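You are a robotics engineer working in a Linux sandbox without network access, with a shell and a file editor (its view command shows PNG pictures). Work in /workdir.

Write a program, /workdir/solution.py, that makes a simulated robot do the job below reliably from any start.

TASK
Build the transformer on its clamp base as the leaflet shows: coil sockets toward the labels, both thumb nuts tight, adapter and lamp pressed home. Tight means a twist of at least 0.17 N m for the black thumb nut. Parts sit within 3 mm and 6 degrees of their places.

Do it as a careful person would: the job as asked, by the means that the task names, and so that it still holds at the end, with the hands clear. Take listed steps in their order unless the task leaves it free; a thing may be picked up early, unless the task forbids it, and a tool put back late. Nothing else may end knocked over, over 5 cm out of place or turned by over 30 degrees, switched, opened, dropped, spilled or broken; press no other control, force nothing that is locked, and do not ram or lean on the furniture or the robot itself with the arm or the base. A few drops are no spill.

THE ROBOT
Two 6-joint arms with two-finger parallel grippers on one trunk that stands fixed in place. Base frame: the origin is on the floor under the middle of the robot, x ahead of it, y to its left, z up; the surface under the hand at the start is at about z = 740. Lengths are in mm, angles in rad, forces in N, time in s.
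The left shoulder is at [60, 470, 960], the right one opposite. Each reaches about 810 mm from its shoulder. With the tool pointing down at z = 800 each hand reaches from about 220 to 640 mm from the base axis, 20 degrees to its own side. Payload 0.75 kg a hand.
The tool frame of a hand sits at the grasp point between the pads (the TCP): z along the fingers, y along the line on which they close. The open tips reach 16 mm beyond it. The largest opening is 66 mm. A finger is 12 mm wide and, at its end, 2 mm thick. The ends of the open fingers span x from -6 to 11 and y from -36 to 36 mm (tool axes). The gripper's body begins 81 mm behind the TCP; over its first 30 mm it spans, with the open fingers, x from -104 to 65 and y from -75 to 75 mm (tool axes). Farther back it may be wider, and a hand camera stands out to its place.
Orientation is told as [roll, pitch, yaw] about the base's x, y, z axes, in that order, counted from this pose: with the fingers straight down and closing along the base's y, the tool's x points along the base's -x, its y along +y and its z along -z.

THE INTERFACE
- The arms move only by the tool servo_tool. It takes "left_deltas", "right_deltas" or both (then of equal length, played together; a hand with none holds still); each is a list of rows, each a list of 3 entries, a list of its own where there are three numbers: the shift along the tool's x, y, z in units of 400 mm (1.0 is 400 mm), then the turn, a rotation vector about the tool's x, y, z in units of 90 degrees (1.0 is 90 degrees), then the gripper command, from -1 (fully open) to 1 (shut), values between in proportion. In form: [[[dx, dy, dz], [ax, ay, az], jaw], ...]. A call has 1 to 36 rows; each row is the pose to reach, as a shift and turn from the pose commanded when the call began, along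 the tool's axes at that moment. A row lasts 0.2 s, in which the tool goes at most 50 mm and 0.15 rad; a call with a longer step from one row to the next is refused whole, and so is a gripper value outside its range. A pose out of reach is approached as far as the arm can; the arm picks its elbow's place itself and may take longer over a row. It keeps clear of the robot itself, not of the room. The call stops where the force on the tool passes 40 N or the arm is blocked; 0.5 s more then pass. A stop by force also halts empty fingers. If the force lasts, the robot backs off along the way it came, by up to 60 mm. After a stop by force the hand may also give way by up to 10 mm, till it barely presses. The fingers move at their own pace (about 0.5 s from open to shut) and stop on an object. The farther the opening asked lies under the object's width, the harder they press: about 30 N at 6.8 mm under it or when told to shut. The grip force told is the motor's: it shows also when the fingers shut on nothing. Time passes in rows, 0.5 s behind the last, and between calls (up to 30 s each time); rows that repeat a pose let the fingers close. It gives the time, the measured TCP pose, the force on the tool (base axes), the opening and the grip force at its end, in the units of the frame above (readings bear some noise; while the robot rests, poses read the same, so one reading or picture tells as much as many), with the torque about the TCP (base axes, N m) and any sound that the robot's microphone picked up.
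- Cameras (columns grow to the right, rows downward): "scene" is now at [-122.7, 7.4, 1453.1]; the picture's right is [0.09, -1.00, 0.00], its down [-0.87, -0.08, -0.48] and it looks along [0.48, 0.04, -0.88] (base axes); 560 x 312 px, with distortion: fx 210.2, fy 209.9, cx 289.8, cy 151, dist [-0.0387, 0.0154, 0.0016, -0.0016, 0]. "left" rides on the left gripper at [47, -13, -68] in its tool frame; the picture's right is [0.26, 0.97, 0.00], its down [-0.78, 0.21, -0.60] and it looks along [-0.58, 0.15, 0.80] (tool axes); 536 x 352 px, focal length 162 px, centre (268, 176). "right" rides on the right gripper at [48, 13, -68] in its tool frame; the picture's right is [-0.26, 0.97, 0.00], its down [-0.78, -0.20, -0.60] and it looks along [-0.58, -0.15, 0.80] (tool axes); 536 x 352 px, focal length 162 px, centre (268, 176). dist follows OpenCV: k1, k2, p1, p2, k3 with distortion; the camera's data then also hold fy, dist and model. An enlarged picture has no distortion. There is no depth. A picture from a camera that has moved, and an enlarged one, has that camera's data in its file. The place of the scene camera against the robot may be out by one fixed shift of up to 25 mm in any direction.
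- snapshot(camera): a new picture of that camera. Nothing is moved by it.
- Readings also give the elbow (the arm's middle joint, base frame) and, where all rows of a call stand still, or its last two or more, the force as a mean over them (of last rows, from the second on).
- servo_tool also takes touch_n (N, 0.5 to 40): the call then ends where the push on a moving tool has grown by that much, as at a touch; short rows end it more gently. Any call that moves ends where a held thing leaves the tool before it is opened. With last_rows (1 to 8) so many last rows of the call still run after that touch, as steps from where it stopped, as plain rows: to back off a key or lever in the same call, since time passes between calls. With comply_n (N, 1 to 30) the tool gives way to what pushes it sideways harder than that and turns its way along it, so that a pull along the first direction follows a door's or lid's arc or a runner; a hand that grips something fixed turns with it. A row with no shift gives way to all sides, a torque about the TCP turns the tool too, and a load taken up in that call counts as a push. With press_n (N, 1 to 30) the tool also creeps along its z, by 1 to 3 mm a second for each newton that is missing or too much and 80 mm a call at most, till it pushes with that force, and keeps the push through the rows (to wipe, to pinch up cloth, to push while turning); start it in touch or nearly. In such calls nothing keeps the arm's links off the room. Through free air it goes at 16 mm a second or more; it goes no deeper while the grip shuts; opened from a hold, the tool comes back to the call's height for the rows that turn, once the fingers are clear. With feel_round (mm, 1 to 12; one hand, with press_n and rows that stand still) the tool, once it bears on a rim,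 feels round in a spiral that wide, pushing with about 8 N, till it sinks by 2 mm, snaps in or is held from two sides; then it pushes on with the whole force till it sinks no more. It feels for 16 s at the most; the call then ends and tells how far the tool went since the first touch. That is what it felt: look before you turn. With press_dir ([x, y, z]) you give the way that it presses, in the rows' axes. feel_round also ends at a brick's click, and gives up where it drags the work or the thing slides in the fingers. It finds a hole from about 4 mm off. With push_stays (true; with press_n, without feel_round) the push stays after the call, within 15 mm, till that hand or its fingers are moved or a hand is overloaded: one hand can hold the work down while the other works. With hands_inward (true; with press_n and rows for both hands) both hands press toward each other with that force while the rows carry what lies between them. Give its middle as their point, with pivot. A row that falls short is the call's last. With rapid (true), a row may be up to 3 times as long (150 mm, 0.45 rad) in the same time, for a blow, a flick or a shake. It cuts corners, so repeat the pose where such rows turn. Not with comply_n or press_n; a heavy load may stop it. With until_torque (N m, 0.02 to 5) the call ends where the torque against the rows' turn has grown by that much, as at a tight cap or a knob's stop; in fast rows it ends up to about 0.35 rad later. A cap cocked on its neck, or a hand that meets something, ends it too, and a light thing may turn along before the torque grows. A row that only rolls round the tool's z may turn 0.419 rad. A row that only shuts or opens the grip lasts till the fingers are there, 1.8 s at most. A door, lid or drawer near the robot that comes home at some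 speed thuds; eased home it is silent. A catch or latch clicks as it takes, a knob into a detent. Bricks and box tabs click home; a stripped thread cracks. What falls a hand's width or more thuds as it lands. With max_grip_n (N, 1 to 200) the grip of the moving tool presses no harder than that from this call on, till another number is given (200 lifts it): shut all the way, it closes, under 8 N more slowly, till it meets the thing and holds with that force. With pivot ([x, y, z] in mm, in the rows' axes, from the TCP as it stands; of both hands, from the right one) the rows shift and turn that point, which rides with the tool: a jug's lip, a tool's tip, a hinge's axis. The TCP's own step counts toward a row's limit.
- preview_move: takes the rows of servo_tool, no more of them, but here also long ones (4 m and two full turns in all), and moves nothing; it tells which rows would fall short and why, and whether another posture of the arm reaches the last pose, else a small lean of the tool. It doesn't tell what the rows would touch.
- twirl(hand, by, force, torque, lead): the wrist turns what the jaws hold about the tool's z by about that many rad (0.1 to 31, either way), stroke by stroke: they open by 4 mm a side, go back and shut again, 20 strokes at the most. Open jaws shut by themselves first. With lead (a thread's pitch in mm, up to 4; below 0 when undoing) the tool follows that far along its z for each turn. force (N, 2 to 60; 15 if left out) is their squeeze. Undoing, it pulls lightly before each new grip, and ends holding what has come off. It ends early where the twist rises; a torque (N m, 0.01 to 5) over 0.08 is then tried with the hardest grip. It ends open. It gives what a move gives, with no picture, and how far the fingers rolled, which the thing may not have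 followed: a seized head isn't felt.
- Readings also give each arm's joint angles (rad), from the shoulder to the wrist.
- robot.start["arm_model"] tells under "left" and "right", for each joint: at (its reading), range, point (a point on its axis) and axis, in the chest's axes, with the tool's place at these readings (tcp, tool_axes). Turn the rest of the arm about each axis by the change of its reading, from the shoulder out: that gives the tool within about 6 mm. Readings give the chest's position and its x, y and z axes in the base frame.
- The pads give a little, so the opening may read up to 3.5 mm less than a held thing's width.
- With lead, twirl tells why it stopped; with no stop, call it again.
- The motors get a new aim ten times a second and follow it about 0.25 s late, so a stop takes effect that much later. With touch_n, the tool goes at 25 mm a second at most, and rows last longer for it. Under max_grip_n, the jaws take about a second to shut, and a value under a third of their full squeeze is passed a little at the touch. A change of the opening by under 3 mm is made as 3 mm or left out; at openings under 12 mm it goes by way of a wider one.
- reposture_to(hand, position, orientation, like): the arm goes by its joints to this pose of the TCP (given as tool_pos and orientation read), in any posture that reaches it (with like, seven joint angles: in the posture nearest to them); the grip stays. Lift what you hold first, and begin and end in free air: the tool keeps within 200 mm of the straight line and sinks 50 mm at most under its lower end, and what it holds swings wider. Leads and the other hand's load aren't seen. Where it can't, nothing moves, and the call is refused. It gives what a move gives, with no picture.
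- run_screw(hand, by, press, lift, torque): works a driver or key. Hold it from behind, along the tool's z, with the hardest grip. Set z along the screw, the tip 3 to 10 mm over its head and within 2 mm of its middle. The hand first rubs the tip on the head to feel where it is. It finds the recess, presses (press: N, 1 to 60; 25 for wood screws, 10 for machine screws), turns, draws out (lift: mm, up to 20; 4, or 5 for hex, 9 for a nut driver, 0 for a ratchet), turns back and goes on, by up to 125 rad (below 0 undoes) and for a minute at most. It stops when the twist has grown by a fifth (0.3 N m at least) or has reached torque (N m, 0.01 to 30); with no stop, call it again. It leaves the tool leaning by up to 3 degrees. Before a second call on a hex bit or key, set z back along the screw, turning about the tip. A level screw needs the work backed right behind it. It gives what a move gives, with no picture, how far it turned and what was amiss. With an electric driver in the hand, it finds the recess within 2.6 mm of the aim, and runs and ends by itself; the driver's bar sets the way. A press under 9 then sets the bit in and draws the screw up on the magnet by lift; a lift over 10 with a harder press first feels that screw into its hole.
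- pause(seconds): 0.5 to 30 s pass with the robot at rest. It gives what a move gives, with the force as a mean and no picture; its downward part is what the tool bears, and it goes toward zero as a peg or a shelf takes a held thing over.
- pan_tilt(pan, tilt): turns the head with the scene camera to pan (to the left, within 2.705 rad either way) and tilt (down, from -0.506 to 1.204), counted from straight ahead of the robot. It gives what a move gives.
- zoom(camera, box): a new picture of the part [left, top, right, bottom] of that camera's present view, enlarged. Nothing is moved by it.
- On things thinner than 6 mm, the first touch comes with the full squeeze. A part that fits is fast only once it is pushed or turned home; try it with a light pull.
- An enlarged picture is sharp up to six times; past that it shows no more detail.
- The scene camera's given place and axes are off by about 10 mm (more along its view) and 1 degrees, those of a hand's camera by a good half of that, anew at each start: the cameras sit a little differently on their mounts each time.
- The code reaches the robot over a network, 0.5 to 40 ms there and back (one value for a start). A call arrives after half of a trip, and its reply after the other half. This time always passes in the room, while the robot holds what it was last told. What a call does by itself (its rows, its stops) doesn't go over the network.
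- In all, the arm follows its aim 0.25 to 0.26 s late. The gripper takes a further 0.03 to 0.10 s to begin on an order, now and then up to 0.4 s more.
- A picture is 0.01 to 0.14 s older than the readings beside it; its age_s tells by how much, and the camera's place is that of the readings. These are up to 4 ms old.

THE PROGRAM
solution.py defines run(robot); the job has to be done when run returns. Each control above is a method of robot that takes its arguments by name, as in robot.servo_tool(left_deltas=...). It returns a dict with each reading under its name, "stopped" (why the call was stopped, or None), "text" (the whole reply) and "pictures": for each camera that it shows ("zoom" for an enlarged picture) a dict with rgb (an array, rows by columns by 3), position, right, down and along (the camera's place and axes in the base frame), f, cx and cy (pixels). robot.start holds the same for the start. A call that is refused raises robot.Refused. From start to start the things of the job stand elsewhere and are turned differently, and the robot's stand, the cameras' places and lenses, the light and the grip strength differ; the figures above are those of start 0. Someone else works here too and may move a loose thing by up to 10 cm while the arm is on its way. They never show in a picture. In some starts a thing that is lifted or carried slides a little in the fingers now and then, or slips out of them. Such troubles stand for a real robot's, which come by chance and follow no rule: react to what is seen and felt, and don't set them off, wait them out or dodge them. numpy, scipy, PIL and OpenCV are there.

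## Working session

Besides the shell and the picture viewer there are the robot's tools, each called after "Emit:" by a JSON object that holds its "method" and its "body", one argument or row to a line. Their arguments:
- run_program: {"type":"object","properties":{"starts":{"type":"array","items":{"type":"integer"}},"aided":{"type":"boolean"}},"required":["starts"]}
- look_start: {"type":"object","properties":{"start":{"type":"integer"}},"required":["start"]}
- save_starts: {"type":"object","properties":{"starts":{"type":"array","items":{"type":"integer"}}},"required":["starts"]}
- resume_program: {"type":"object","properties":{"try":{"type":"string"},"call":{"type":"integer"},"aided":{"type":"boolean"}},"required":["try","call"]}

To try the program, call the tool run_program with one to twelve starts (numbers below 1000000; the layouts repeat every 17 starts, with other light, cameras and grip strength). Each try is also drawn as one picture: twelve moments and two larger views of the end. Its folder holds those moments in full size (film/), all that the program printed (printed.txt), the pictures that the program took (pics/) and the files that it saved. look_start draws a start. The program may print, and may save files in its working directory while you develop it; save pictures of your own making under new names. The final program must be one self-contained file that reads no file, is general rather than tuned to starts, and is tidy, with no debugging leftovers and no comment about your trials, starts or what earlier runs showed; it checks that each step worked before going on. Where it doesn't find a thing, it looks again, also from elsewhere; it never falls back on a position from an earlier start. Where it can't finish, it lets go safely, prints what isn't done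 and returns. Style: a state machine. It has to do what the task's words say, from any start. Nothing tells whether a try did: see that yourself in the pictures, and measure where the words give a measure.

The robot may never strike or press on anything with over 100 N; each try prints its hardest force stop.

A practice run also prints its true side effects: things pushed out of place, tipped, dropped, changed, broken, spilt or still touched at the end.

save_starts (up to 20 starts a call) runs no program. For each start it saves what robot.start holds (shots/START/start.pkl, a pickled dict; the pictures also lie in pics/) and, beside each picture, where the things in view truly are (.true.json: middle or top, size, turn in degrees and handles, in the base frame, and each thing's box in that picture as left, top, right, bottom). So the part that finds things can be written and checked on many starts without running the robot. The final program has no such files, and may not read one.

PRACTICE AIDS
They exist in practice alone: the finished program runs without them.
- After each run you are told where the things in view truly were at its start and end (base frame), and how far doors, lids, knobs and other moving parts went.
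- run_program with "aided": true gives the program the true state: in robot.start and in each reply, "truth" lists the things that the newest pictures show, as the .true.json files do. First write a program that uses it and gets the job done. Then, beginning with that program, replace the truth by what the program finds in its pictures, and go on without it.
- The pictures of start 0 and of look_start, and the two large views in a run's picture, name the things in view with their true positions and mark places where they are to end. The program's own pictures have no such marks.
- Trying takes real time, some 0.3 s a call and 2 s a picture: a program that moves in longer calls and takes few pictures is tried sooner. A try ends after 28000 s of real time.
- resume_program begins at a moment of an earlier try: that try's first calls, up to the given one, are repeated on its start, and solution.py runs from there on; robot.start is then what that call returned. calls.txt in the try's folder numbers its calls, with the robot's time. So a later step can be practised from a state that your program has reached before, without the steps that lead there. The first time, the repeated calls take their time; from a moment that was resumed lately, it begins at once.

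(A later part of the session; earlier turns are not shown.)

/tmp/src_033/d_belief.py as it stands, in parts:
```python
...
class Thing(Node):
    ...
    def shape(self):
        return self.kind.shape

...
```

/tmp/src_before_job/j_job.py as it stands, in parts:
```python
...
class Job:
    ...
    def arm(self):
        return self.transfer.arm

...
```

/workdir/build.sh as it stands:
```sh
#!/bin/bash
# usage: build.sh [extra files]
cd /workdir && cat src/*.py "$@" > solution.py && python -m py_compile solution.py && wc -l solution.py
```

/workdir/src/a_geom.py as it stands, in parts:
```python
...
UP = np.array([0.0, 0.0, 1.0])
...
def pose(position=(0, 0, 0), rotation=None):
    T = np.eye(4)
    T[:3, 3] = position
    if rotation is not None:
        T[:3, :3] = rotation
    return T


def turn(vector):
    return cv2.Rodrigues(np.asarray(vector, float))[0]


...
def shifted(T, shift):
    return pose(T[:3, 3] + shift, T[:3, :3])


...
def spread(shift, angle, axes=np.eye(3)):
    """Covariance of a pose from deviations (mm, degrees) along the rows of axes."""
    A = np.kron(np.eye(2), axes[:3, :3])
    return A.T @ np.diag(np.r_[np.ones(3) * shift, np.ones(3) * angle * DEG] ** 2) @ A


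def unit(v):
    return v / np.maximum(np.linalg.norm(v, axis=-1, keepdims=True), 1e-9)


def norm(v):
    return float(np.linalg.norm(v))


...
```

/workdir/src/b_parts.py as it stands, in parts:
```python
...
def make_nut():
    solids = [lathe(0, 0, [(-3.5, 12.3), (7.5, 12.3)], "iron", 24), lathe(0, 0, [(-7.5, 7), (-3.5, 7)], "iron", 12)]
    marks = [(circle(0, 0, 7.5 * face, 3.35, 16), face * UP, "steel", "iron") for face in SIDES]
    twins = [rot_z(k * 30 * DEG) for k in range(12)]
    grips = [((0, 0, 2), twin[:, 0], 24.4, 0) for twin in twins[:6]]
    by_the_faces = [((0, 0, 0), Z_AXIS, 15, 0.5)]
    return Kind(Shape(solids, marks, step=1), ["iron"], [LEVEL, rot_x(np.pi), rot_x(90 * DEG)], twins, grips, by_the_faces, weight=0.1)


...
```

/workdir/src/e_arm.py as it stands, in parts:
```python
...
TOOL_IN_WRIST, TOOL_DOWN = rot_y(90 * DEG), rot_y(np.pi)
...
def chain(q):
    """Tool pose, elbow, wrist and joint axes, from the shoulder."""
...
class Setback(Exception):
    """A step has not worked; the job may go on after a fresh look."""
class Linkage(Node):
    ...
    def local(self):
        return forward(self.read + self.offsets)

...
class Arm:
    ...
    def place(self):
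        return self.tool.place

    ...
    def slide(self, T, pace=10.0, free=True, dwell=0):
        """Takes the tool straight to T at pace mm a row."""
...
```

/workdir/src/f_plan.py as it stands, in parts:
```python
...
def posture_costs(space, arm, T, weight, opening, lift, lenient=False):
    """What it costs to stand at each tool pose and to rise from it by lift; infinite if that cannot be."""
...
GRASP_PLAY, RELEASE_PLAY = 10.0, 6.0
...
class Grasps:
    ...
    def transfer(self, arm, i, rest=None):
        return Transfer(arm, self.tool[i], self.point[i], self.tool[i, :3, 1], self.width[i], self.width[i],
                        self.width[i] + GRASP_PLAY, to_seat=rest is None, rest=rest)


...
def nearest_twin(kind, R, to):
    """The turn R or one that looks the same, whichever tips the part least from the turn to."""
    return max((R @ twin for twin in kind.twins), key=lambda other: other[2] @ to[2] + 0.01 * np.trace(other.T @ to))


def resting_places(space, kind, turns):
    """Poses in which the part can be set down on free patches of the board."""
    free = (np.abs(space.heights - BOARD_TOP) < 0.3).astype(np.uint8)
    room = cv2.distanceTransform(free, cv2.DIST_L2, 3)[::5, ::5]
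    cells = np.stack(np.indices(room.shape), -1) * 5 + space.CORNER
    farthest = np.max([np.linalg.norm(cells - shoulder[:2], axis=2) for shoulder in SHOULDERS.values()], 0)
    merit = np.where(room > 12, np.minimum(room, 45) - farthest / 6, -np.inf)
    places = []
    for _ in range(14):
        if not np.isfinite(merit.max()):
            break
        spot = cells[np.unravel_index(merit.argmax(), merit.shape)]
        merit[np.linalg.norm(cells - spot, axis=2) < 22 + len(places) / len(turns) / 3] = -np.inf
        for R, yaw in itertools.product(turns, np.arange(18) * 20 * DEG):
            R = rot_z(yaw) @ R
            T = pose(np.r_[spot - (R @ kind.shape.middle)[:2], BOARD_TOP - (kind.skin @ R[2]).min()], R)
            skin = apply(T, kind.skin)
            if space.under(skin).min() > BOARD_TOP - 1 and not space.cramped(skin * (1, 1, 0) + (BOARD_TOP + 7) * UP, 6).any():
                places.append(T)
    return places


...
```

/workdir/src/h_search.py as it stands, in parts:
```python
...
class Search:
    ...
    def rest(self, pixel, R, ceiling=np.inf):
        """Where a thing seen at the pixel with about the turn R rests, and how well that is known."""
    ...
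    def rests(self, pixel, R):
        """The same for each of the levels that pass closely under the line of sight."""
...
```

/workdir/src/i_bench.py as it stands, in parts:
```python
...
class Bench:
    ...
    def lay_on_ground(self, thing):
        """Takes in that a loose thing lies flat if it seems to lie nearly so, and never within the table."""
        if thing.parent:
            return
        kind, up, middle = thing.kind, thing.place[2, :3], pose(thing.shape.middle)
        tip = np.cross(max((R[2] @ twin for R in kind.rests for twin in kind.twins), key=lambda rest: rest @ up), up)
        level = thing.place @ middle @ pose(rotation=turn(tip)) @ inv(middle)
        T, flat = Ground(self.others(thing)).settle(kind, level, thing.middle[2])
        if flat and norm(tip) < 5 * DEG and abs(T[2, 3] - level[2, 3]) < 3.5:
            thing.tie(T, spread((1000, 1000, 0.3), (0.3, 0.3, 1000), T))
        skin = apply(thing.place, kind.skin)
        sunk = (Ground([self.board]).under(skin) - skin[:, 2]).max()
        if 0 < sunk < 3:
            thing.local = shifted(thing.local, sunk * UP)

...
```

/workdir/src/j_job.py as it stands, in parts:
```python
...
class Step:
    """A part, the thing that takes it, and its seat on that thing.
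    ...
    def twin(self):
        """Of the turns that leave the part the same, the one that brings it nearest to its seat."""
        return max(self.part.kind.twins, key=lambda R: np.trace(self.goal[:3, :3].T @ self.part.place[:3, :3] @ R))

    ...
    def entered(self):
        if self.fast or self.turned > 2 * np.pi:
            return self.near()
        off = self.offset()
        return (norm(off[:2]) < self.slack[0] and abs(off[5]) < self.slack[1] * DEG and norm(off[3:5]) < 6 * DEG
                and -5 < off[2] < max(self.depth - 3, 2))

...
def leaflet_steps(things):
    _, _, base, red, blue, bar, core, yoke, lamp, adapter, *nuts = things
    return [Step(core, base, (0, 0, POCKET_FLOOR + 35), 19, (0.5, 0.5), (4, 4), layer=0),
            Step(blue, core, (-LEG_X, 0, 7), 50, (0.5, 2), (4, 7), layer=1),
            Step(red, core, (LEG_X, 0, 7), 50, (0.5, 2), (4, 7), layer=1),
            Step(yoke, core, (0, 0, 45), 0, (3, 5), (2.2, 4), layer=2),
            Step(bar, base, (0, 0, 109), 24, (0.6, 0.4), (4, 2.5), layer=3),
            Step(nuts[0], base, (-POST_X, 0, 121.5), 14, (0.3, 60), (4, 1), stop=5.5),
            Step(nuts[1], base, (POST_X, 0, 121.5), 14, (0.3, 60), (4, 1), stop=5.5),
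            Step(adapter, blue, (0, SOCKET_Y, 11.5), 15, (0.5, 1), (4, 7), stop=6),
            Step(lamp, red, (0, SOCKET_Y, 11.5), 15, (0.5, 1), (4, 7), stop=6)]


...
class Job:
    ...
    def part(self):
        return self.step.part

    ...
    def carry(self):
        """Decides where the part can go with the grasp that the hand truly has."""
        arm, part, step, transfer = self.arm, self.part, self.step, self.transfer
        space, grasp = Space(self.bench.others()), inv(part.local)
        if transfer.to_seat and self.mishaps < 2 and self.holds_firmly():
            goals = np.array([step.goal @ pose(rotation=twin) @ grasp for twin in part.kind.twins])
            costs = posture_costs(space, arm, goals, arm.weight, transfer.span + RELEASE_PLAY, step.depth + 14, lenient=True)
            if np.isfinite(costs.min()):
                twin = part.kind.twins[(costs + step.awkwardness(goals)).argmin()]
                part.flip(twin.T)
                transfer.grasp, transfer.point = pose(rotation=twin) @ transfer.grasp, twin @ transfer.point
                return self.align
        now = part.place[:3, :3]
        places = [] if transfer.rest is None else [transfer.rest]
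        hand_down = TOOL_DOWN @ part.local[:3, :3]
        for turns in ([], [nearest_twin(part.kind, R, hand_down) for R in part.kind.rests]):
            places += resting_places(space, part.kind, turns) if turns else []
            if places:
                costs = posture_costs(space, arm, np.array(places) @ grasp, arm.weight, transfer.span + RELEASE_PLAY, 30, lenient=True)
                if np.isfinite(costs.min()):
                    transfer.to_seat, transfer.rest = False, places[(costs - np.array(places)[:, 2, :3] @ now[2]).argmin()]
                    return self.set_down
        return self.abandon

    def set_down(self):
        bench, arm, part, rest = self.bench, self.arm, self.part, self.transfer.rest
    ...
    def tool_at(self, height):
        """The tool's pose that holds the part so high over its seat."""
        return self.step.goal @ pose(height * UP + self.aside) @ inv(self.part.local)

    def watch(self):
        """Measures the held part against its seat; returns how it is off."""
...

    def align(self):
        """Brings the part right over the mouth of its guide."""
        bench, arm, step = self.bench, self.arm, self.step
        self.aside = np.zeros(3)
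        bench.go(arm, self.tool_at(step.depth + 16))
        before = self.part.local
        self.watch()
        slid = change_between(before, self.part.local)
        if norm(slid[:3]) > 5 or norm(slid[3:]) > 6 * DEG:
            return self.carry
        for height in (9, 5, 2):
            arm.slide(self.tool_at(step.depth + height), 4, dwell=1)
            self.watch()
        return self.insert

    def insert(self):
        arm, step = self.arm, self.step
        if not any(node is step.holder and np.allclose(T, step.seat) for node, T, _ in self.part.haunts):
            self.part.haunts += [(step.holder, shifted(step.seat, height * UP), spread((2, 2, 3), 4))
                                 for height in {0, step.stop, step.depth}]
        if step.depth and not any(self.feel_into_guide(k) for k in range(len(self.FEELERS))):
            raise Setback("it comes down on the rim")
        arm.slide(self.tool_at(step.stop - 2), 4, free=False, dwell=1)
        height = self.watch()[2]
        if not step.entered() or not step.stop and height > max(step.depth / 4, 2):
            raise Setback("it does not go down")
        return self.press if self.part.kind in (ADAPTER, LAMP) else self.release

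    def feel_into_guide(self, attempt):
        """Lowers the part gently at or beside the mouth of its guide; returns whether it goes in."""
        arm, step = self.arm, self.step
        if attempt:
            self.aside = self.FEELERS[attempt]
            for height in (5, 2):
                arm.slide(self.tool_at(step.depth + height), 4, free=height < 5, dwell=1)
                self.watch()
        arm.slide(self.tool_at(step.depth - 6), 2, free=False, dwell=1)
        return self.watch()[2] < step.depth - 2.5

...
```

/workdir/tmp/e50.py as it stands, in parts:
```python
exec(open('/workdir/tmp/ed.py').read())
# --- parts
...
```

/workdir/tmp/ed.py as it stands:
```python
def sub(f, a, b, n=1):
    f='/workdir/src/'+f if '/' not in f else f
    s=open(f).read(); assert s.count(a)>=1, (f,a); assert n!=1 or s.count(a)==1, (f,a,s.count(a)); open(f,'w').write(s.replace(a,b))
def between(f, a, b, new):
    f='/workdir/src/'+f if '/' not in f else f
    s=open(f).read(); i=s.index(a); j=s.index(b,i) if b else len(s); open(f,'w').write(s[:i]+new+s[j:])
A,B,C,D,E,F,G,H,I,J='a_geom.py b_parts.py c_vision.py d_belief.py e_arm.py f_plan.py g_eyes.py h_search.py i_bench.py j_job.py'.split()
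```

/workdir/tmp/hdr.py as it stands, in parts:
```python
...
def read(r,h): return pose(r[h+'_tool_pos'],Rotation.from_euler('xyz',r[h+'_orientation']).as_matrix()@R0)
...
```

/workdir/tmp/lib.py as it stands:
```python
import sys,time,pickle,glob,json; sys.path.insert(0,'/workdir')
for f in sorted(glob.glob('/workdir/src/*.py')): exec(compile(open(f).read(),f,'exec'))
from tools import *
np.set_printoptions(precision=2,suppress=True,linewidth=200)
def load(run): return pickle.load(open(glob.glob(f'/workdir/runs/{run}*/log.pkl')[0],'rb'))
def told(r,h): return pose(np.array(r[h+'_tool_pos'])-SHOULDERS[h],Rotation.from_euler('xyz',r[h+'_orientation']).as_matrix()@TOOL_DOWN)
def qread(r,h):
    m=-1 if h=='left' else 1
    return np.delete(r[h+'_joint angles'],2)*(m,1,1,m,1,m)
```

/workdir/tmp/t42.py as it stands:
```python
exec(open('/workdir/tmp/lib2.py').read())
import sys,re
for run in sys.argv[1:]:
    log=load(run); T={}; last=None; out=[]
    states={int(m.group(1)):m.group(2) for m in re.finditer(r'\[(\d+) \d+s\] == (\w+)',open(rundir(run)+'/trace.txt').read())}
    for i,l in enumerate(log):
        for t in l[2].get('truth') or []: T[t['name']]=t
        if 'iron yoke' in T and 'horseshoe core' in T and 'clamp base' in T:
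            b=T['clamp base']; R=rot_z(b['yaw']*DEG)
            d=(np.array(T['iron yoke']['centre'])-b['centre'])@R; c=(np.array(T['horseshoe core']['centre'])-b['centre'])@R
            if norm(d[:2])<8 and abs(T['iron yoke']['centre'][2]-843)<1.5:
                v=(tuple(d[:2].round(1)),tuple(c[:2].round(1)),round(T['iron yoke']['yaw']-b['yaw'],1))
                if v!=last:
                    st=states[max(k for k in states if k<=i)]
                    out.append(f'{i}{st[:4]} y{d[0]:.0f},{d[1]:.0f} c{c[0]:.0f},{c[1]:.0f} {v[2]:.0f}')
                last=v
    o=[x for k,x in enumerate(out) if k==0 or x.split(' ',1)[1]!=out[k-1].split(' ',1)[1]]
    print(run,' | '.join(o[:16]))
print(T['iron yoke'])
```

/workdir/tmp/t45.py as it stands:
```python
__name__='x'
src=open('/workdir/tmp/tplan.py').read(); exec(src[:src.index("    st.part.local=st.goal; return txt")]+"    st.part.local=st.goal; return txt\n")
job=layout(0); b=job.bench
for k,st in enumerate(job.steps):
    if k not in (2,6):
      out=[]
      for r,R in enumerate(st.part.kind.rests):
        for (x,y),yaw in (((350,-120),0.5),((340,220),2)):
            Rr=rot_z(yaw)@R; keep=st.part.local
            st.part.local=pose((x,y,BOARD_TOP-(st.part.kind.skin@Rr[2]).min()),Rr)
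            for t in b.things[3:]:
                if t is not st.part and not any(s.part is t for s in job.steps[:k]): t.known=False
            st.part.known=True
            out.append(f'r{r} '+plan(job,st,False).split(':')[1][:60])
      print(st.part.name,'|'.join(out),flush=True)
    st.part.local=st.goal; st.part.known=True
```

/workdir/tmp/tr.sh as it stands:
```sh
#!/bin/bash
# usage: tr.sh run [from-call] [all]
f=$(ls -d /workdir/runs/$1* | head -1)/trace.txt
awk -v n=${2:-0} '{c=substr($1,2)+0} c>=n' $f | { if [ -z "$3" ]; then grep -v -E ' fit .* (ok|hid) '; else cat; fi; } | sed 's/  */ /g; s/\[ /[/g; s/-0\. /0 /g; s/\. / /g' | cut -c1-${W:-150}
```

```bash
cd /workdir && cat > tmp/e51.py <<'E'
exec(open('/workdir/tmp/ed.py').read())
sub(B,'grips = [((0, 0, 2), twin[:, 0], 24.4, 0) for twin in twins[:6]]','grips = [((0, 0, z), twin[:, 0], 24.4, cost) for twin in twins[:6] for z, cost in ((2, 0), (-0.5, 1.2))]')
sub(F,'''def resting_places(''','''def tipping(kind, R, rests):
    """The least turn, along the part's own axes, that tips it from the turn R into one of the rests."""
    up = max((rest[2] @ twin for rest in rests for twin in kind.twins), key=lambda up: up @ R[2])
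    return unit(np.cross(up, R[2])) * np.arccos(np.clip(up @ R[2], -1, 1))


def resting_places(''')
between(I,'''        kind, up, middle = thing.kind''','''        level = ''','''        kind, middle = thing.kind, pose(thing.shape.middle)
        tip = tipping(kind, thing.place[:3, :3], kind.rests)
''')
between(J,'''        now = part.place[:3, :3]''','''        return self.abandon

    def set_down''','''        now, hand_down = part.place[:3, :3], TOOL_DOWN @ part.local[:3, :3]
        usual, *unusual = (nearest_twin(part.kind, R, hand_down) for R in part.kind.rests)
        toppling = [now @ turn(0.55 * tipping(part.kind, now, [usual]))] * (step.tries % 3 == 2)
        for turns in (None, [usual], toppling, unusual):
            places = resting_places(space, part.kind, turns) if turns else [transfer.rest] * (turns is None and transfer.rest is not None)
            if places:
                costs = posture_costs(space, arm, np.array(places) @ grasp, arm.weight, transfer.span + RELEASE_PLAY, 30, lenient=True)
                if np.isfinite(costs.min()):
                    transfer.to_seat, transfer.rest = False, places[costs.argmin()]
                    return self.set_down
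''')
between(J,'''        for turns in (None, [usual]''','''            if places:''','''        planned = [] if transfer.rest is None else [transfer.rest]
        for places in itertools.chain([planned], (resting_places(space, part.kind, turns) for turns in ([usual], toppling, unusual) if turns)):
''')
E
python tmp/e51.py && sed -i 's/if k not in (2,6):/if k in (5,):/' tmp/t45.py && python tmp/t45.py; ./build.sh dev/log.py dev/main.py
```

```text
thumb nut r0 L30>29 |r0 L0>0 |r1 R44>45 L52>37 |r1 L37>52 L52>37 |r2 R29>60 |r2 L52>37 
2643 solution.py
```

Emit:
{"method": "resume_program", "body": {
  "try": "033_start4",
  "call": 753,
  "aided": true
}}

```text
start 4: the program ran to its end; ended at 998 s after 95 calls; force stops 0; side effects: none; picture: runs/034_start4/film.png
truly, at the start (base frame, mm): horseshoe core middle [617.0, 148.0, 750.0], turned 93.0 degrees; iron yoke middle [412.0, 285.0, 759.0], turned -108.0 degrees; clamp bar middle [522.0, 265.0, 764.0], turned -90.0 degrees; blue coil middle [432.0, -180.0, 771.0], turned -90.0 degrees; red coil middle [432.0, -95.0, 771.0], turned -90.0 degrees; black thumb nut middle [636.0, -120.0, 747.0], turned -30.0 degrees; black thumb nut middle [345.0, -170.0, 756.0], turned 90.0 degrees; coax adapter middle [461.0, -257.0, 753.0], turned -151.0 degrees; white lamp module middle [608.0, -199.0, 748.0], turned 150.0 degrees; clamp base middle [445.0, 70.0, 813.0], turned -90.0 degrees; transformer kit board middle [435.0, 70.0, 754.0], turned -90.0 degrees
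truly, at the end (base frame, mm): horseshoe core middle [446.0, 71.0, 798.0], turned 90.0 degrees; iron yoke middle [448.0, 69.0, 843.0], turned -90.0 degrees; clamp bar middle [446.0, 71.0, 858.0], turned 90.0 degrees; blue coil middle [433.0, 106.0, 805.0], turned -90.0 degrees; red coil middle [434.0, 35.0, 805.0], turned -90.0 degrees; black thumb nut middle [446.0, 153.0, 871.0], turned -108.0 degrees; black thumb nut middle [446.0, -11.0, 871.0], turned -79.0 degrees; coax adapter middle [409.0, 107.0, 815.0], turned 90.0 degrees; white lamp module middle [409.0, 35.0, 817.0], turned 90.0 degrees; orange resistor module middle [528.0, 598.0, 767.0], turned -90.0 degrees; brown resistor module middle [529.0, 643.0, 767.0], turned -90.0 degrees; link module middle [579.0, 598.0, 767.0], turned -90.0 degrees; transistor module middle [529.0, 688.0, 767.0], turned -90.0 degrees; link module middle [580.0, 643.0, 767.0], turned -90.0 degrees
The transformer is built.
```

```bash
cd /workdir && W=135 tmp/tr.sh 034_start4 0 | grep -E 'push|off seat|check |released' | sed -n '1,9p;15,30p'; python - <<'E'
exec(open('/workdir/tmp/lib2.py').read())
log=load('034_start4'); 
for i,l in enumerate(log[:12]):
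    r=l[2]
    if l[0]=='servo_tool': print(i,r['left_tool_pos'],qread(r,'left'),r.get('left_mean force'))
E
```

```text
[754 887s] push 10 [1.2, 1.4, 10.8] None T[-1 0 4.] y180 t1
[756 887s] off seat [-0.4 -0.2 3.8 0.5 0.1 -0.3] F [1.2, 1.4, 10.8] T[-1 0 4.] y180 t1
[757 889s] push 16 [2.8, 0.8, 14.3] None T[0 0 3.] y180 t1
[759 889s] off seat [-0.5 0 2.9 0.7 0.1 -0.3] F [2.8, 0.8, 14.3] T[0 0 3.] y180 t1
[760 890s] push 22 [7.9, -9.4, 17.5] snap T[0 -2 -1.] y180 t3
[763 894s] released [-0.9 -0.6 -1.5 0.9 0.8 -0.6] T[0 0 -1.] y180 t1
[763 894s] == check (13)
[767 902s] check adapter 0.69 [-1.1 -0.4 -0.2 2.7 0 -0.6] T[0 0 -1.] y180 t1
[815 965s] off seat [1.1 -2.5 30.9 -0.7 0.3 -0.4] F [-2.3, -1.8, 3.1] T[2 -2 31.] y180 t1
[831 976s] push 10 [0.4, -2.1, 13.2] None T[1 0 4.] y181 t1
[833 976s] off seat [0.5 -0.3 4.4 -0.2 0 0.2] F [0.4, -2.1, 13.2] T[1 0 4.] y181 t1
[834 978s] push 16 [-0.3, -4.1, 17.0] None T[1 0 4.] y181 t1
[836 978s] off seat [0.5 -0.2 3.7 -0.3 -0.3 0.1] F [-0.3, -4.1, 17.0] T[1 0 4.] y181 t1
[837 979s] push 22 [7.0, 13.0, 24.7] None T[1 0 3.] y181 t1
[839 979s] off seat [0.5 -0.3 3 -0.2 -0.3 0.1] F [7.0, 13.0, 24.7] T[1 0 3.] y181 t1
[840 981s] push 28 [6.9, 9.1, 25.7] snap T[2 -2 -2.] y181 t2
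[843 984s] released [0.7 -1 -0.8 1.3 -0.2 -0.2] T[1 0 -1.] y180 t1
[843 984s] == check (130)
[847 993s] check lamp 0.67 [0.9 -1.4 0 2.1 -0.1 -0.1] T[1 0 -1.] y180 t1
1 [387.6, 92.3, 829.6] [-1.07  0.53  1.8   1.03  0.68  1.37] [1.85, -1.43, 11.03]
4 [387.7, 92.5, 828.5] [-1.07  0.53  1.8   1.03  0.68  1.37] [2.56, -0.92, 15.27]
7 [386.6, 92.9, 823.9] [-1.07  0.54  1.8   1.03  0.67  1.36] [7.55, -8.94, 16.3]
8 [385.8, 92.0, 824.2] [-1.08  0.54  1.8   1.03  0.68  1.36] [0.85, 0.26, -1.24]
9 [386.7, 91.6, 858.2] [-1.08  0.46  1.79  0.96  0.72  1.46] None
11 [350.3, 117.5, 906.4] [-1.    0.19  1.98  0.55  0.56 -0.8 ] None
```

```bash
cd /workdir && cat > tmp/e52.py <<'E'
exec(open('/workdir/tmp/ed.py').read())
sub(J,'Step(yoke, core, (0, 0, 45), 0, (3, 5), (2.2, 4), layer=2),','Step(yoke, core, (0, -0.7, 45), 0, (3, 5), (1.7, 3), layer=2),  # pressing the modules home shifts it to +y')
sub(J,'''            self.watch()
        return self.insert

    def insert(self):
        arm, step = self.arm, self.step
        if not any(node is step.holder and np.allclose(T, step.seat) for node, T, _ in self.part.haunts):
            self.part.haunts += [(step.holder, shifted(step.seat, height * UP), spread((2, 2, 3), 4))
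                                 for height in {0, step.stop, step.depth}]
        if step.depth and not any(''','''            self.watch()
        return self.insert if step.depth else self.land

    def land(self):
        """Sets a part that has no guide down on its seat, again and again until it lands true."""
        for attempt in range(8):
            self.arm.slide(self.tool_at(-1.5), 4, free=False, dwell=1)
            off = self.watch()
            if norm(off[:2]) < 0.7 + 0.1 * attempt and off[2] < 1.5 and self.step.entered():
                return self.release
            self.aside[:2] = np.clip(self.aside[:2] - 0.4 * off[:2], -1.5, 1.5)
            self.hover(5, 2)
        raise Setback("it does not land true")

    def insert(self):
        arm, step = self.arm, self.step
        if not any(''')
sub(J,'''        for height in (9, 5, 2):
            arm.slide(self.tool_at(step.depth + height), 4, dwell=1)
            self.watch()
''','''        if not any(node is step.holder and np.allclose(T, step.seat) for node, T, _ in self.part.haunts):
            self.part.haunts += [(step.holder, shifted(step.seat, height * UP), spread((2, 2, 3), 4))
                                 for height in {0, step.stop, step.depth}]
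        self.hover(9, 5, 2, free=True)
''')
sub(J,'''            self.aside = self.FEELERS[attempt]
            for height in (5, 2):
                arm.slide(self.tool_at(step.depth + height), 4, free=height < 5, dwell=1)
                self.watch()
''','''            self.aside = self.FEELERS[attempt].copy()
            self.hover(5, 2)
''')
sub(J,'''    def align(self):''','''    def hover(self, *heights, free=False):
        """Holds the part at each of the heights over the mouth of its guide; free tells that it starts untouched."""
        for k, height in enumerate(heights):
            self.arm.slide(self.tool_at(self.step.depth + height), 4, free=free or k > 0, dwell=1)
            self.watch()

    def align(self):''')
E
python tmp/e52.py && sed -i "s/^RESUME = .*/RESUME = None/" dev/main.py && ./build.sh dev/log.py dev/main.py && rm -rf /tmp/src_035 && cp -r src /tmp/src_035 && du -sh runs && df -h /workdir | tail -1
```

```text
2656 solution.py
3.8G	runs
/dev/vda        252G  5.2G   76G   7% /
```

Emit:
{"method": "run_program", "body": {
  "starts": [34,36,41,43,45,46,47,48,49,50],
  "aided": true
}}

```text
start 34: the program ran to its end; ended at 882 s after 756 calls; force stops 0; side effects: none; picture: runs/035_start34/film.png
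truly, at the start (base frame, mm): horseshoe core middle [450.0, 265.0, 784.0], turned -90.0 degrees; iron yoke middle [334.0, 255.0, 759.0], turned 29.0 degrees; clamp bar middle [522.0, 265.0, 764.0], turned -90.0 degrees; blue coil middle [432.0, -180.0, 771.0], turned -90.0 degrees; red coil middle [437.0, -98.0, 771.0], turned 81.0 degrees; black thumb nut middle [324.0, -232.0, 756.0], turned 83.0 degrees; black thumb nut middle [345.0, -170.0, 756.0], turned 90.0 degrees; coax adapter middle [478.0, -247.0, 755.0], turned -67.0 degrees; white lamp module middle [302.0, -26.0, 757.0], turned 141.0 degrees; clamp base middle [445.0, 70.0, 813.0], turned -90.0 degrees; transformer kit board middle [435.0, 70.0, 754.0], turned -90.0 degrees; transformer leaflet middle [729.0, 134.0, 873.0], turned -87.0 degrees
truly, at the end (base frame, mm): horseshoe core middle [445.0, 70.0, 798.0], turned 90.0 degrees; iron yoke middle [443.0, 70.0, 843.0], turned 89.0 degrees; clamp bar middle [444.0, 69.0, 858.0], turned -90.0 degrees; blue coil middle [432.0, 106.0, 805.0], turned -90.0 degrees; red coil middle [432.0, 34.0, 805.0], turned -90.0 degrees; black thumb nut middle [444.0, -12.0, 871.0], turned -72.0 degrees; black thumb nut middle [444.0, 152.0, 871.0], turned 31.0 degrees; coax adapter middle [408.0, 106.0, 815.0], turned 90.0 degrees; white lamp module middle [408.0, 34.0, 817.0], turned 90.0 degrees; orange resistor module middle [528.0, 598.0, 767.0], turned -90.0 degrees; brown resistor module middle [529.0, 643.0, 767.0], turned -90.0 degrees; link module middle [579.0, 598.0, 767.0], turned -90.0 degrees; transistor module middle [529.0, 688.0, 767.0], turned -90.0 degrees
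The transformer is built.

start 36: the program ran to its end; ended at 873 s after 759 calls; force stops 0; side effects: none; picture: runs/035_start36/film.png
truly, at the start (base frame, mm): horseshoe core middle [500.0, 215.0, 784.0], turned -90.0 degrees; iron yoke middle [323.0, 224.0, 750.0], turned -76.0 degrees; clamp bar middle [572.0, 215.0, 764.0], turned -90.0 degrees; blue coil middle [469.0, -227.0, 771.0], turned 137.0 degrees; red coil middle [635.0, -190.0, 768.0], turned 180.0 degrees; black thumb nut middle [353.0, -153.0, 756.0], turned 128.0 degrees; black thumb nut middle [384.0, -262.0, 756.0], turned -160.0 degrees; coax adapter middle [575.0, -241.0, 779.0], turned -90.0 degrees; white lamp module middle [648.0, -281.0, 748.0], turned -111.0 degrees; clamp base middle [495.0, 20.0, 813.0], turned -90.0 degrees; transformer kit board middle [485.0, 20.0, 754.0], turned -90.0 degrees
truly, at the end (base frame, mm): horseshoe core middle [495.0, 20.0, 798.0], turned -90.0 degrees; iron yoke middle [495.0, 19.0, 843.0], turned 90.0 degrees; clamp bar middle [495.0, 19.0, 858.0], turned -90.0 degrees; blue coil middle [482.0, 54.0, 805.0], turned -90.0 degrees; red coil middle [482.0, -16.0, 805.0], turned -90.0 degrees; black thumb nut middle [494.0, 102.0, 871.0], turned 155.0 degrees; black thumb nut middle [494.0, -62.0, 871.0], turned 63.0 degrees; coax adapter middle [458.0, 54.0, 815.0], turned -90.0 degrees; white lamp module middle [458.0, -16.0, 817.0], turned 90.0 degrees; orange resistor module middle [578.0, 548.0, 767.0], turned -90.0 degrees; brown resistor module middle [578.0, 593.0, 767.0], turned -90.0 degrees
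core: it does not go down
The transformer is built.

start 41: the program ran to its end; ended at 956 s after 804 calls; force stops 0; side effects: none; picture: runs/035_start41/film.png
truly, at the start (base frame, mm): horseshoe core middle [324.0, 245.0, 784.0], turned -14.0 degrees; iron yoke middle [273.0, 64.0, 750.0], turned 95.0 degrees; clamp bar middle [522.0, 265.0, 764.0], turned -90.0 degrees; blue coil middle [442.0, -156.0, 771.0], turned 86.0 degrees; red coil middle [433.0, -95.0, 771.0], turned -90.0 degrees; black thumb nut middle [569.0, -143.0, 756.0], turned 105.0 degrees; black thumb nut middle [345.0, -170.0, 756.0], turned 90.0 degrees; coax adapter middle [475.0, -287.0, 748.0], turned 170.0 degrees; white lamp module middle [602.0, -246.0, 748.0], turned 177.0 degrees; clamp base middle [445.0, 70.0, 813.0], turned -90.0 degrees; transformer kit board middle [435.0, 70.0, 754.0], turned -90.0 degrees; transformer leaflet middle [715.0, 204.0, 873.0], turned -83.0 degrees
truly, at the end (base frame, mm): horseshoe core middle [444.0, 69.0, 798.0], turned -90.0 degrees; iron yoke middle [441.0, 69.0, 843.0], turned -90.0 degrees; clamp bar middle [444.0, 69.0, 858.0], turned -90.0 degrees; blue coil middle [432.0, 105.0, 805.0], turned -91.0 degrees; red coil middle [432.0, 33.0, 805.0], turned -90.0 degrees; black thumb nut middle [445.0, 152.0, 871.0], turned 160.0 degrees; black thumb nut middle [445.0, -12.0, 871.0], turned -106.0 degrees; coax adapter middle [408.0, 105.0, 815.0], turned 89.0 degrees; white lamp module middle [407.0, 33.0, 817.0], turned 90.0 degrees; orange resistor module middle [528.0, 598.0, 767.0], turned -90.0 degrees; brown resistor module middle [528.0, 643.0, 767.0], turned -90.0 degrees; link module middle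 [579.0, 598.0, 767.0], turned -90.0 degrees; transistor module middle [528.0, 688.0, 767.0], turned -90.0 degrees
The transformer is built.

start 43: the program ran to its end; ended at 996 s after 895 calls; force stops 0; side effects: none; picture: runs/035_start43/film.png
truly, at the start (base frame, mm): horseshoe core middle [450.0, 265.0, 784.0], turned -90.0 degrees; iron yoke middle [333.0, 288.0, 759.0], turned -32.0 degrees; clamp bar middle [522.0, 265.0, 764.0], turned -90.0 degrees; blue coil middle [433.0, -180.0, 771.0], turned -90.0 degrees; red coil middle [608.0, -130.0, 767.0], turned -79.0 degrees; black thumb nut middle [507.0, -92.0, 756.0], turned 82.0 degrees; black thumb nut middle [345.0, -170.0, 756.0], turned 90.0 degrees; coax adapter middle [533.0, -255.0, 751.0], turned -178.0 degrees; white lamp module middle [301.0, -214.0, 757.0], turned -64.0 degrees; clamp base middle [445.0, 70.0, 813.0], turned -90.0 degrees; transformer kit board middle [435.0, 70.0, 754.0], turned -90.0 degrees
truly, at the end (base frame, mm): horseshoe core middle [445.0, 70.0, 798.0], turned 90.0 degrees; iron yoke middle [445.0, 69.0, 843.0], turned 90.0 degrees; clamp bar middle [445.0, 70.0, 858.0], turned 90.0 degrees; blue coil middle [432.0, 105.0, 805.0], turned -91.0 degrees; red coil middle [432.0, 34.0, 805.0], turned -90.0 degrees; black thumb nut middle [445.0, 152.0, 871.0], turned -96.0 degrees; black thumb nut middle [445.0, -12.0, 871.0], turned -87.0 degrees; coax adapter middle [408.0, 106.0, 815.0], turned 89.0 degrees; white lamp module middle [408.0, 34.0, 817.0], turned 90.0 degrees; orange resistor module middle [528.0, 598.0, 767.0], turned -90.0 degrees; brown resistor module middle [528.0, 643.0, 767.0], turned -90.0 degrees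; link module middle [579.0, 598.0, 767.0], turned -90.0 degrees; transistor module middle [528.0, 688.0, 767.0], turned -90.0 degrees
thumb nut: it comes down on the rim
The transformer is built.

start 45: the program ran to its end; ended at 958 s after 824 calls; force stops 0; side effects: none; picture: runs/035_start45/film.png
truly, at the start (base frame, mm): horseshoe core middle [566.0, 278.0, 784.0], turned 85.0 degrees; iron yoke middle [303.0, 257.0, 759.0], turned 114.0 degrees; clamp bar middle [522.0, 265.0, 764.0], turned -90.0 degrees; blue coil middle [433.0, -180.0, 771.0], turned -90.0 degrees; red coil middle [592.0, -210.0, 767.0], turned -9.0 degrees; black thumb nut middle [301.0, -154.0, 756.0], turned 17.0 degrees; black thumb nut middle [345.0, -170.0, 756.0], turned 90.0 degrees; coax adapter middle [503.0, -276.0, 748.0], turned -116.0 degrees; white lamp module middle [568.0, 136.0, 757.0], turned -77.0 degrees; clamp base middle [445.0, 70.0, 813.0], turned -90.0 degrees; transformer kit board middle [435.0, 70.0, 754.0], turned -90.0 degrees; transformer leaflet middle [723.0, 115.0, 873.0], turned -90.0 degrees
truly, at the end (base frame, mm): horseshoe core middle [444.0, 70.0, 798.0], turned 90.0 degrees; iron yoke middle [444.0, 71.0, 843.0], turned -90.0 degrees; clamp bar middle [445.0, 70.0, 858.0], turned 90.0 degrees; blue coil middle [432.0, 106.0, 805.0], turned -91.0 degrees; red coil middle [432.0, 35.0, 805.0], turned -90.0 degrees; black thumb nut middle [444.0, -12.0, 871.0], turned -39.0 degrees; black thumb nut middle [444.0, 152.0, 871.0], turned 43.0 degrees; coax adapter middle [407.0, 107.0, 815.0], turned 89.0 degrees; white lamp module middle [408.0, 35.0, 817.0], turned 90.0 degrees; orange resistor module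 middle [528.0, 598.0, 767.0], turned -90.0 degrees; brown resistor module middle [529.0, 643.0, 767.0], turned -90.0 degrees; link module middle [579.0, 598.0, 767.0], turned -90.0 degrees; transistor module middle [529.0, 688.0, 767.0], turned -90.0 degrees; link module middle [580.0, 643.0, 767.0], turned -90.0 degrees
The transformer is built.

start 46: the program ran to its end; ended at 1112 s after 1000 calls; force stops 0; side effects: none; picture: runs/035_start46/film.png
truly, at the start (base frame, mm): horseshoe core middle [471.0, 265.0, 784.0], turned -94.0 degrees; iron yoke middle [375.0, 265.0, 759.0], turned -90.0 degrees; clamp bar middle [522.0, 265.0, 764.0], turned -90.0 degrees; blue coil middle [433.0, -180.0, 771.0], turned -90.0 degrees; red coil middle [474.0, -94.0, 771.0], turned -91.0 degrees; black thumb nut middle [632.0, -119.0, 747.0], turned -166.0 degrees; black thumb nut middle [345.0, -170.0, 756.0], turned 90.0 degrees; coax adapter middle [382.0, -263.0, 748.0], turned -110.0 degrees; white lamp module middle [592.0, -173.0, 748.0], turned 177.0 degrees; clamp base middle [445.0, 70.0, 813.0], turned -90.0 degrees; transformer kit board middle [435.0, 70.0, 754.0], turned -90.0 degrees; transformer leaflet middle [720.0, 128.0, 873.0], turned -93.0 degrees
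truly, at the end (base frame, mm): horseshoe core middle [463.0, 84.0, 798.0], turned -83.0 degrees; iron yoke middle [463.0, 83.0, 843.0], turned -83.0 degrees; clamp bar middle [464.0, 83.0, 858.0], turned -83.0 degrees; blue coil middle [446.0, 118.0, 805.0], turned -83.0 degrees; red coil middle [455.0, 47.0, 805.0], turned -83.0 degrees; black thumb nut middle [454.0, 165.0, 871.0], turned 95.0 degrees; black thumb nut middle [473.0, 2.0, 871.0], turned -76.0 degrees; coax adapter middle [422.0, 115.0, 815.0], turned 97.0 degrees; white lamp module middle [362.0, 4.0, 757.0], turned -81.0 degrees; orange resistor module middle [528.0, 598.0, 767.0], turned -90.0 degrees; brown resistor module middle [528.0, 643.0, 767.0], turned -90.0 degrees; link module middle [579.0, 598.0, 767.0], turned -90.0 degrees; transistor module middle [528.0, 688.0, 767.0], turned -90.0 degrees
thumb nut: it comes down on the rim
thumb nut: it is not on its stud
thumb nut: it is not between the fingers
thumb nut: it is not between the fingers
Not done: lamp

start 47: the program ran to its end; ended at 1074 s after 919 calls; force stops 0; side effects: none; picture: runs/035_start47/film.png
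truly, at the start (base frame, mm): horseshoe core middle [450.0, 265.0, 784.0], turned -90.0 degrees; iron yoke middle [314.0, 242.0, 759.0], turned 110.0 degrees; clamp bar middle [522.0, 265.0, 764.0], turned -90.0 degrees; blue coil middle [417.0, -158.0, 771.0], turned 5.0 degrees; red coil middle [541.0, -272.0, 767.0], turned 150.0 degrees; black thumb nut middle [626.0, -100.0, 747.0], turned -115.0 degrees; black thumb nut middle [345.0, -170.0, 756.0], turned 90.0 degrees; coax adapter middle [389.0, -257.0, 750.0], turned -173.0 degrees; white lamp module middle [489.0, -115.0, 757.0], turned 109.0 degrees; clamp base middle [445.0, 70.0, 813.0], turned -90.0 degrees; transformer kit board middle [435.0, 70.0, 754.0], turned -90.0 degrees
truly, at the end (base frame, mm): horseshoe core middle [445.0, 70.0, 798.0], turned 90.0 degrees; iron yoke middle [445.0, 70.0, 843.0], turned -90.0 degrees; clamp bar middle [445.0, 70.0, 858.0], turned 90.0 degrees; blue coil middle [432.0, 106.0, 805.0], turned -90.0 degrees; red coil middle [432.0, 35.0, 805.0], turned -90.0 degrees; black thumb nut middle [445.0, 152.0, 871.0], turned -22.0 degrees; black thumb nut middle [444.0, -12.0, 871.0], turned 171.0 degrees; coax adapter middle [408.0, 106.0, 815.0], turned 90.0 degrees; white lamp module middle [398.0, -176.0, 757.0], turned -141.0 degrees; orange resistor module middle [528.0, 598.0, 767.0], turned -90.0 degrees; brown resistor module middle [529.0, 643.0, 767.0], turned -90.0 degrees; link module middle [579.0, 598.0, 767.0], turned -90.0 degrees; transistor module middle [529.0, 688.0, 767.0], turned -90.0 degrees
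lamp: it is not where it was
lamp: it is not where it was
Not done: lamp

start 48: the program ran to its end; ended at 767 s after 703 calls; force stops 0; side effects: none; picture: runs/035_start48/film.png
truly, at the start (base frame, mm): horseshoe core middle [305.0, 121.0, 784.0], turned -93.0 degrees; iron yoke middle [598.0, 86.0, 750.0], turned -94.0 degrees; clamp bar middle [522.0, 165.0, 764.0], turned -90.0 degrees; blue coil middle [433.0, -280.0, 771.0], turned -90.0 degrees; red coil middle [590.0, -309.0, 768.0], turned 56.0 degrees; black thumb nut middle [304.0, -27.0, 756.0], turned -131.0 degrees; black thumb nut middle [345.0, -270.0, 756.0], turned 90.0 degrees; coax adapter middle [475.0, -353.0, 754.0], turned 137.0 degrees; white lamp module middle [289.0, -279.0, 754.0], turned 126.0 degrees; clamp base middle [445.0, -30.0, 813.0], turned -90.0 degrees; transformer kit board middle [435.0, -30.0, 754.0], turned -90.0 degrees
truly, at the end (base frame, mm): horseshoe core middle [445.0, -30.0, 798.0], turned -90.0 degrees; iron yoke middle [443.0, -31.0, 843.0], turned -90.0 degrees; clamp bar middle [445.0, -30.0, 858.0], turned -90.0 degrees; blue coil middle [433.0, 4.0, 805.0], turned -90.0 degrees; red coil middle [432.0, -66.0, 805.0], turned -89.0 degrees; black thumb nut middle [445.0, 52.0, 871.0], turned 164.0 degrees; black thumb nut middle [445.0, -112.0, 871.0], turned -69.0 degrees; coax adapter middle [408.0, 4.0, 815.0], turned 90.0 degrees; white lamp module middle [408.0, -66.0, 817.0], turned 91.0 degrees; orange resistor module middle [528.0, 498.0, 767.0], turned -90.0 degrees; brown resistor module middle [528.0, 543.0, 767.0], turned -90.0 degrees; transistor module middle [528.0, 588.0, 767.0], turned -90.0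 degrees; link module middle [579.0, 498.0, 767.0], turned -90.0 degrees; link module middle [579.0, 543.0, 767.0], turned -90.0 degrees; orange resistor module middle [579.0, 588.0, 767.0], turned -90.0 degrees
The transformer is built.

start 49: the program ran to its end; ended at 959 s after 863 calls; force stops 0; side effects: none; picture: runs/035_start49/film.png
truly, at the start (base frame, mm): horseshoe core middle [620.0, 308.0, 750.0], turned 87.0 degrees; iron yoke middle [397.0, 285.0, 759.0], turned -73.0 degrees; clamp bar middle [522.0, 265.0, 764.0], turned -90.0 degrees; blue coil middle [411.0, -174.0, 771.0], turned -98.0 degrees; red coil middle [362.0, -92.0, 771.0], turned -82.0 degrees; black thumb nut middle [302.0, 156.0, 756.0], turned 57.0 degrees; black thumb nut middle [332.0, -260.0, 747.0], turned 123.0 degrees; coax adapter middle [431.0, -250.0, 754.0], turned -14.0 degrees; white lamp module middle [600.0, -170.0, 748.0], turned -3.0 degrees; clamp base middle [445.0, 70.0, 813.0], turned -90.0 degrees; transformer kit board middle [435.0, 70.0, 754.0], turned -90.0 degrees
truly, at the end (base frame, mm): horseshoe core middle [444.0, 70.0, 798.0], turned 90.0 degrees; iron yoke middle [443.0, 69.0, 843.0], turned 90.0 degrees; clamp bar middle [445.0, 70.0, 858.0], turned 90.0 degrees; blue coil middle [431.0, 105.0, 805.0], turned -91.0 degrees; red coil middle [432.0, 34.0, 805.0], turned -90.0 degrees; black thumb nut middle [445.0, 151.0, 871.0], turned -134.0 degrees; black thumb nut middle [445.0, -13.0, 871.0], turned -85.0 degrees; coax adapter middle [407.0, 106.0, 815.0], turned 89.0 degrees; white lamp module middle [408.0, 34.0, 817.0], turned 90.0 degrees; orange resistor module middle [528.0, 598.0, 767.0],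 turned -90.0 degrees; brown resistor module middle [529.0, 643.0, 767.0], turned -90.0 degrees; link module middle [579.0, 598.0, 767.0], turned -90.0 degrees; transistor module middle [529.0, 688.0, 767.0], turned -90.0 degrees
core: it does not go down
The transformer is built.

start 50: the program ran to its end; ended at 999 s after 941 calls; force stops 0; side effects: none; picture: runs/035_start50/film.png
truly, at the start (base frame, mm): horseshoe core middle [524.0, 212.0, 784.0], turned 106.0 degrees; iron yoke middle [397.0, 241.0, 759.0], turned -172.0 degrees; clamp bar middle [572.0, 215.0, 764.0], turned -90.0 degrees; blue coil middle [448.0, -210.0, 771.0], turned -33.0 degrees; red coil middle [636.0, -240.0, 769.0], turned 127.0 degrees; black thumb nut middle [313.0, -326.0, 747.0], turned -161.0 degrees; black thumb nut middle [382.0, -238.0, 756.0], turned -93.0 degrees; coax adapter middle [552.0, -302.0, 754.0], turned 40.0 degrees; white lamp module middle [616.0, -316.0, 748.0], turned 75.0 degrees; clamp base middle [495.0, 20.0, 813.0], turned -90.0 degrees; transformer kit board middle [485.0, 20.0, 754.0], turned -90.0 degrees
truly, at the end (base frame, mm): horseshoe core middle [496.0, 19.0, 798.0], turned 90.0 degrees; iron yoke middle [496.0, 19.0, 843.0], turned -91.0 degrees; clamp bar middle [496.0, 20.0, 858.0], turned -90.0 degrees; blue coil middle [484.0, 54.0, 805.0], turned -92.0 degrees; red coil middle [483.0, -16.0, 805.0], turned -90.0 degrees; black thumb nut middle [496.0, -63.0, 871.0], turned 58.0 degrees; black thumb nut middle [497.0, 101.0, 871.0], turned -31.0 degrees; coax adapter middle [459.0, 55.0, 815.0], turned 88.0 degrees; white lamp module middle [459.0, -17.0, 817.0], turned 90.0 degrees; orange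 resistor module middle [578.0, 548.0, 767.0], turned -90.0 degrees; brown resistor module middle [579.0, 593.0, 767.0], turned -90.0 degrees
yoke: it does not land true
adapter: it jams in the sockets
adapter: it does not go down
The transformer is built.
```

```bash
cd /workdir && python tmp/t42.py 035_start34 035_start41 035_start48 035_start49 035_start36| head -5 | cut -c1-420; for s in 34 41 48; do W=140 tmp/tr.sh 035_start$s 0 | awk '/ yoke (left|right) at/{p=1} / bar (left|right) at/{p=0} p' | grep -E 'off seat|released|check ' | tail -3 | sed 's/F \[[^]]*\]//'; done
```

```text
035_start34 218land y-1,-1 c0,0 181 | 219land y-0,-1 c0,0 181 | 260rele y-0,-3 c0,0 180 | 319run_ y-0,-3 c0,0 179 | 380run_ y-0,-3 c0,0 180 | 381run_ y-0,-3 c0,0 179 | 391run_ y-0,-3 c0,0 180 | 398tigh y-0,-3 c-1,0 180 | 418tigh y-1,-3 c-1,-1 180 | 467inse y-1,-3 c-1,0 180 | 501run_ y-1,-3 c-1,-1 180 | 514run_ y-0,-3 c-1,-1 180 | 522run_ y-0,-2 c0,0 180 | 559run_ y-0,-2 c0,0 179 | 568tigh y-0,-3 c0,0 179 | 588tigh y-
035_start41 223alig y-0,-1 c0,0 0 | 267rele y-0,-2 c0,0 0 | 366run_ y-0,-3 c0,0 0 | 427tigh y-0,-2 c0,0 0 | 440tigh y-0,-3 c0,0 0 | 446tigh y-0,-2 c0,0 0 | 514run_ y1,-2 c0,0 0 | 531run_ y1,-3 c0,0 0 | 639tigh y1,-3 c1,-0 0 | 714pres y1,-4 c1,-0 0 | 717rele y1,-4 c-0,-1 0 | 718rele y1,-4 c0,0 0 | 752set_ y1,-2 c0,0 0 | 787pres y1,-3 c0,0 0 | 796rele y1,-4 c1,-1 0
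035_start48 214land y2,-0 c0,0 0 | 220land y-2,-1 c0,0 0 | 223land y-1,0 c0,0 0 | 232land y1,-1 c0,0 0 | 637pres y1,-2 c0,0 0 | 641rele y1,-1 c0,0 0 | 693pres y1,-2 c0,0 0
035_start49 263alig y-0,-1 c0,0 180 | 266land y2,1 c0,0 180 | 275land y-0,-2 c0,0 180 | 284land y1,-1 c0,0 180 | 579run_ y1,-1 c1,-0 180 | 683tigh y2,-1 c1,-0 180 | 695tigh y1,-1 c0,0 180 | 793pres y1,-2 c0,0 180 | 799pres y1,-2 c-0,-1 180 | 802rele y-0,-3 c-1,-1 180 | 834alig y-0,-2 c-1,-1 180 | 837alig y-0,-1 c-1,0 180 | 854pres y-0,-2 c-1,0 180 | 855rele y-0,-2 c-1,-1 180
035_start36 235land y1,-0 c0,0 180 | 242land y1,-1 c0,0 180 | 296rele y1,-0 c0,0 180 | 455tigh y1,-1 c0,0 180 | 591run_ y1,-0 c0,1 180 | 633tigh y1,-0 c0,0 180 | 687inse y2,-0 c1,1 180 | 690inse y1,-0 c0,1 180 | 693pres y1,-0 c0,0 180 | 699rele y1,-1 c0,0 180 | 700rele y1,-0 c0,0 180 | 742inse y1,1 c0,1 180 | 745pres y1,-0 c0,0 180 | 752rele y1,1 c0,1 180
[224 273s] released [0.1 0.8 -0.7 -1.4 1.1 0.9] T[0 0 0.] y181 t0
[224 273s] == check (413)
[227 279s] check yoke 0.76 [0.1 0.9 -0.2 -2.9 0 1 ] T[0 0 0.] y181 t0
[231 272s] released [-0.1 -0.7 0.2 -0.5 0 0 ] T[0 0 0.] y0 t90
[231 272s] == check (405)
[234 279s] check yoke 0.85 [0 -0.6 0.1 -1.7 -0.3 -0.3] T[0 0 0.] y0 t90
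[237 254s] released [0.6 -0.3 0.6 0.3 -0.2 0.1] T[1 0 0.] y0 t90
[237 254s] == check (385)
[240 260s] check yoke 0.82 [0.8 -0.1 -0.2 -1.9 -0.5 -0.3] T[1 0 0.] y0 t90
```

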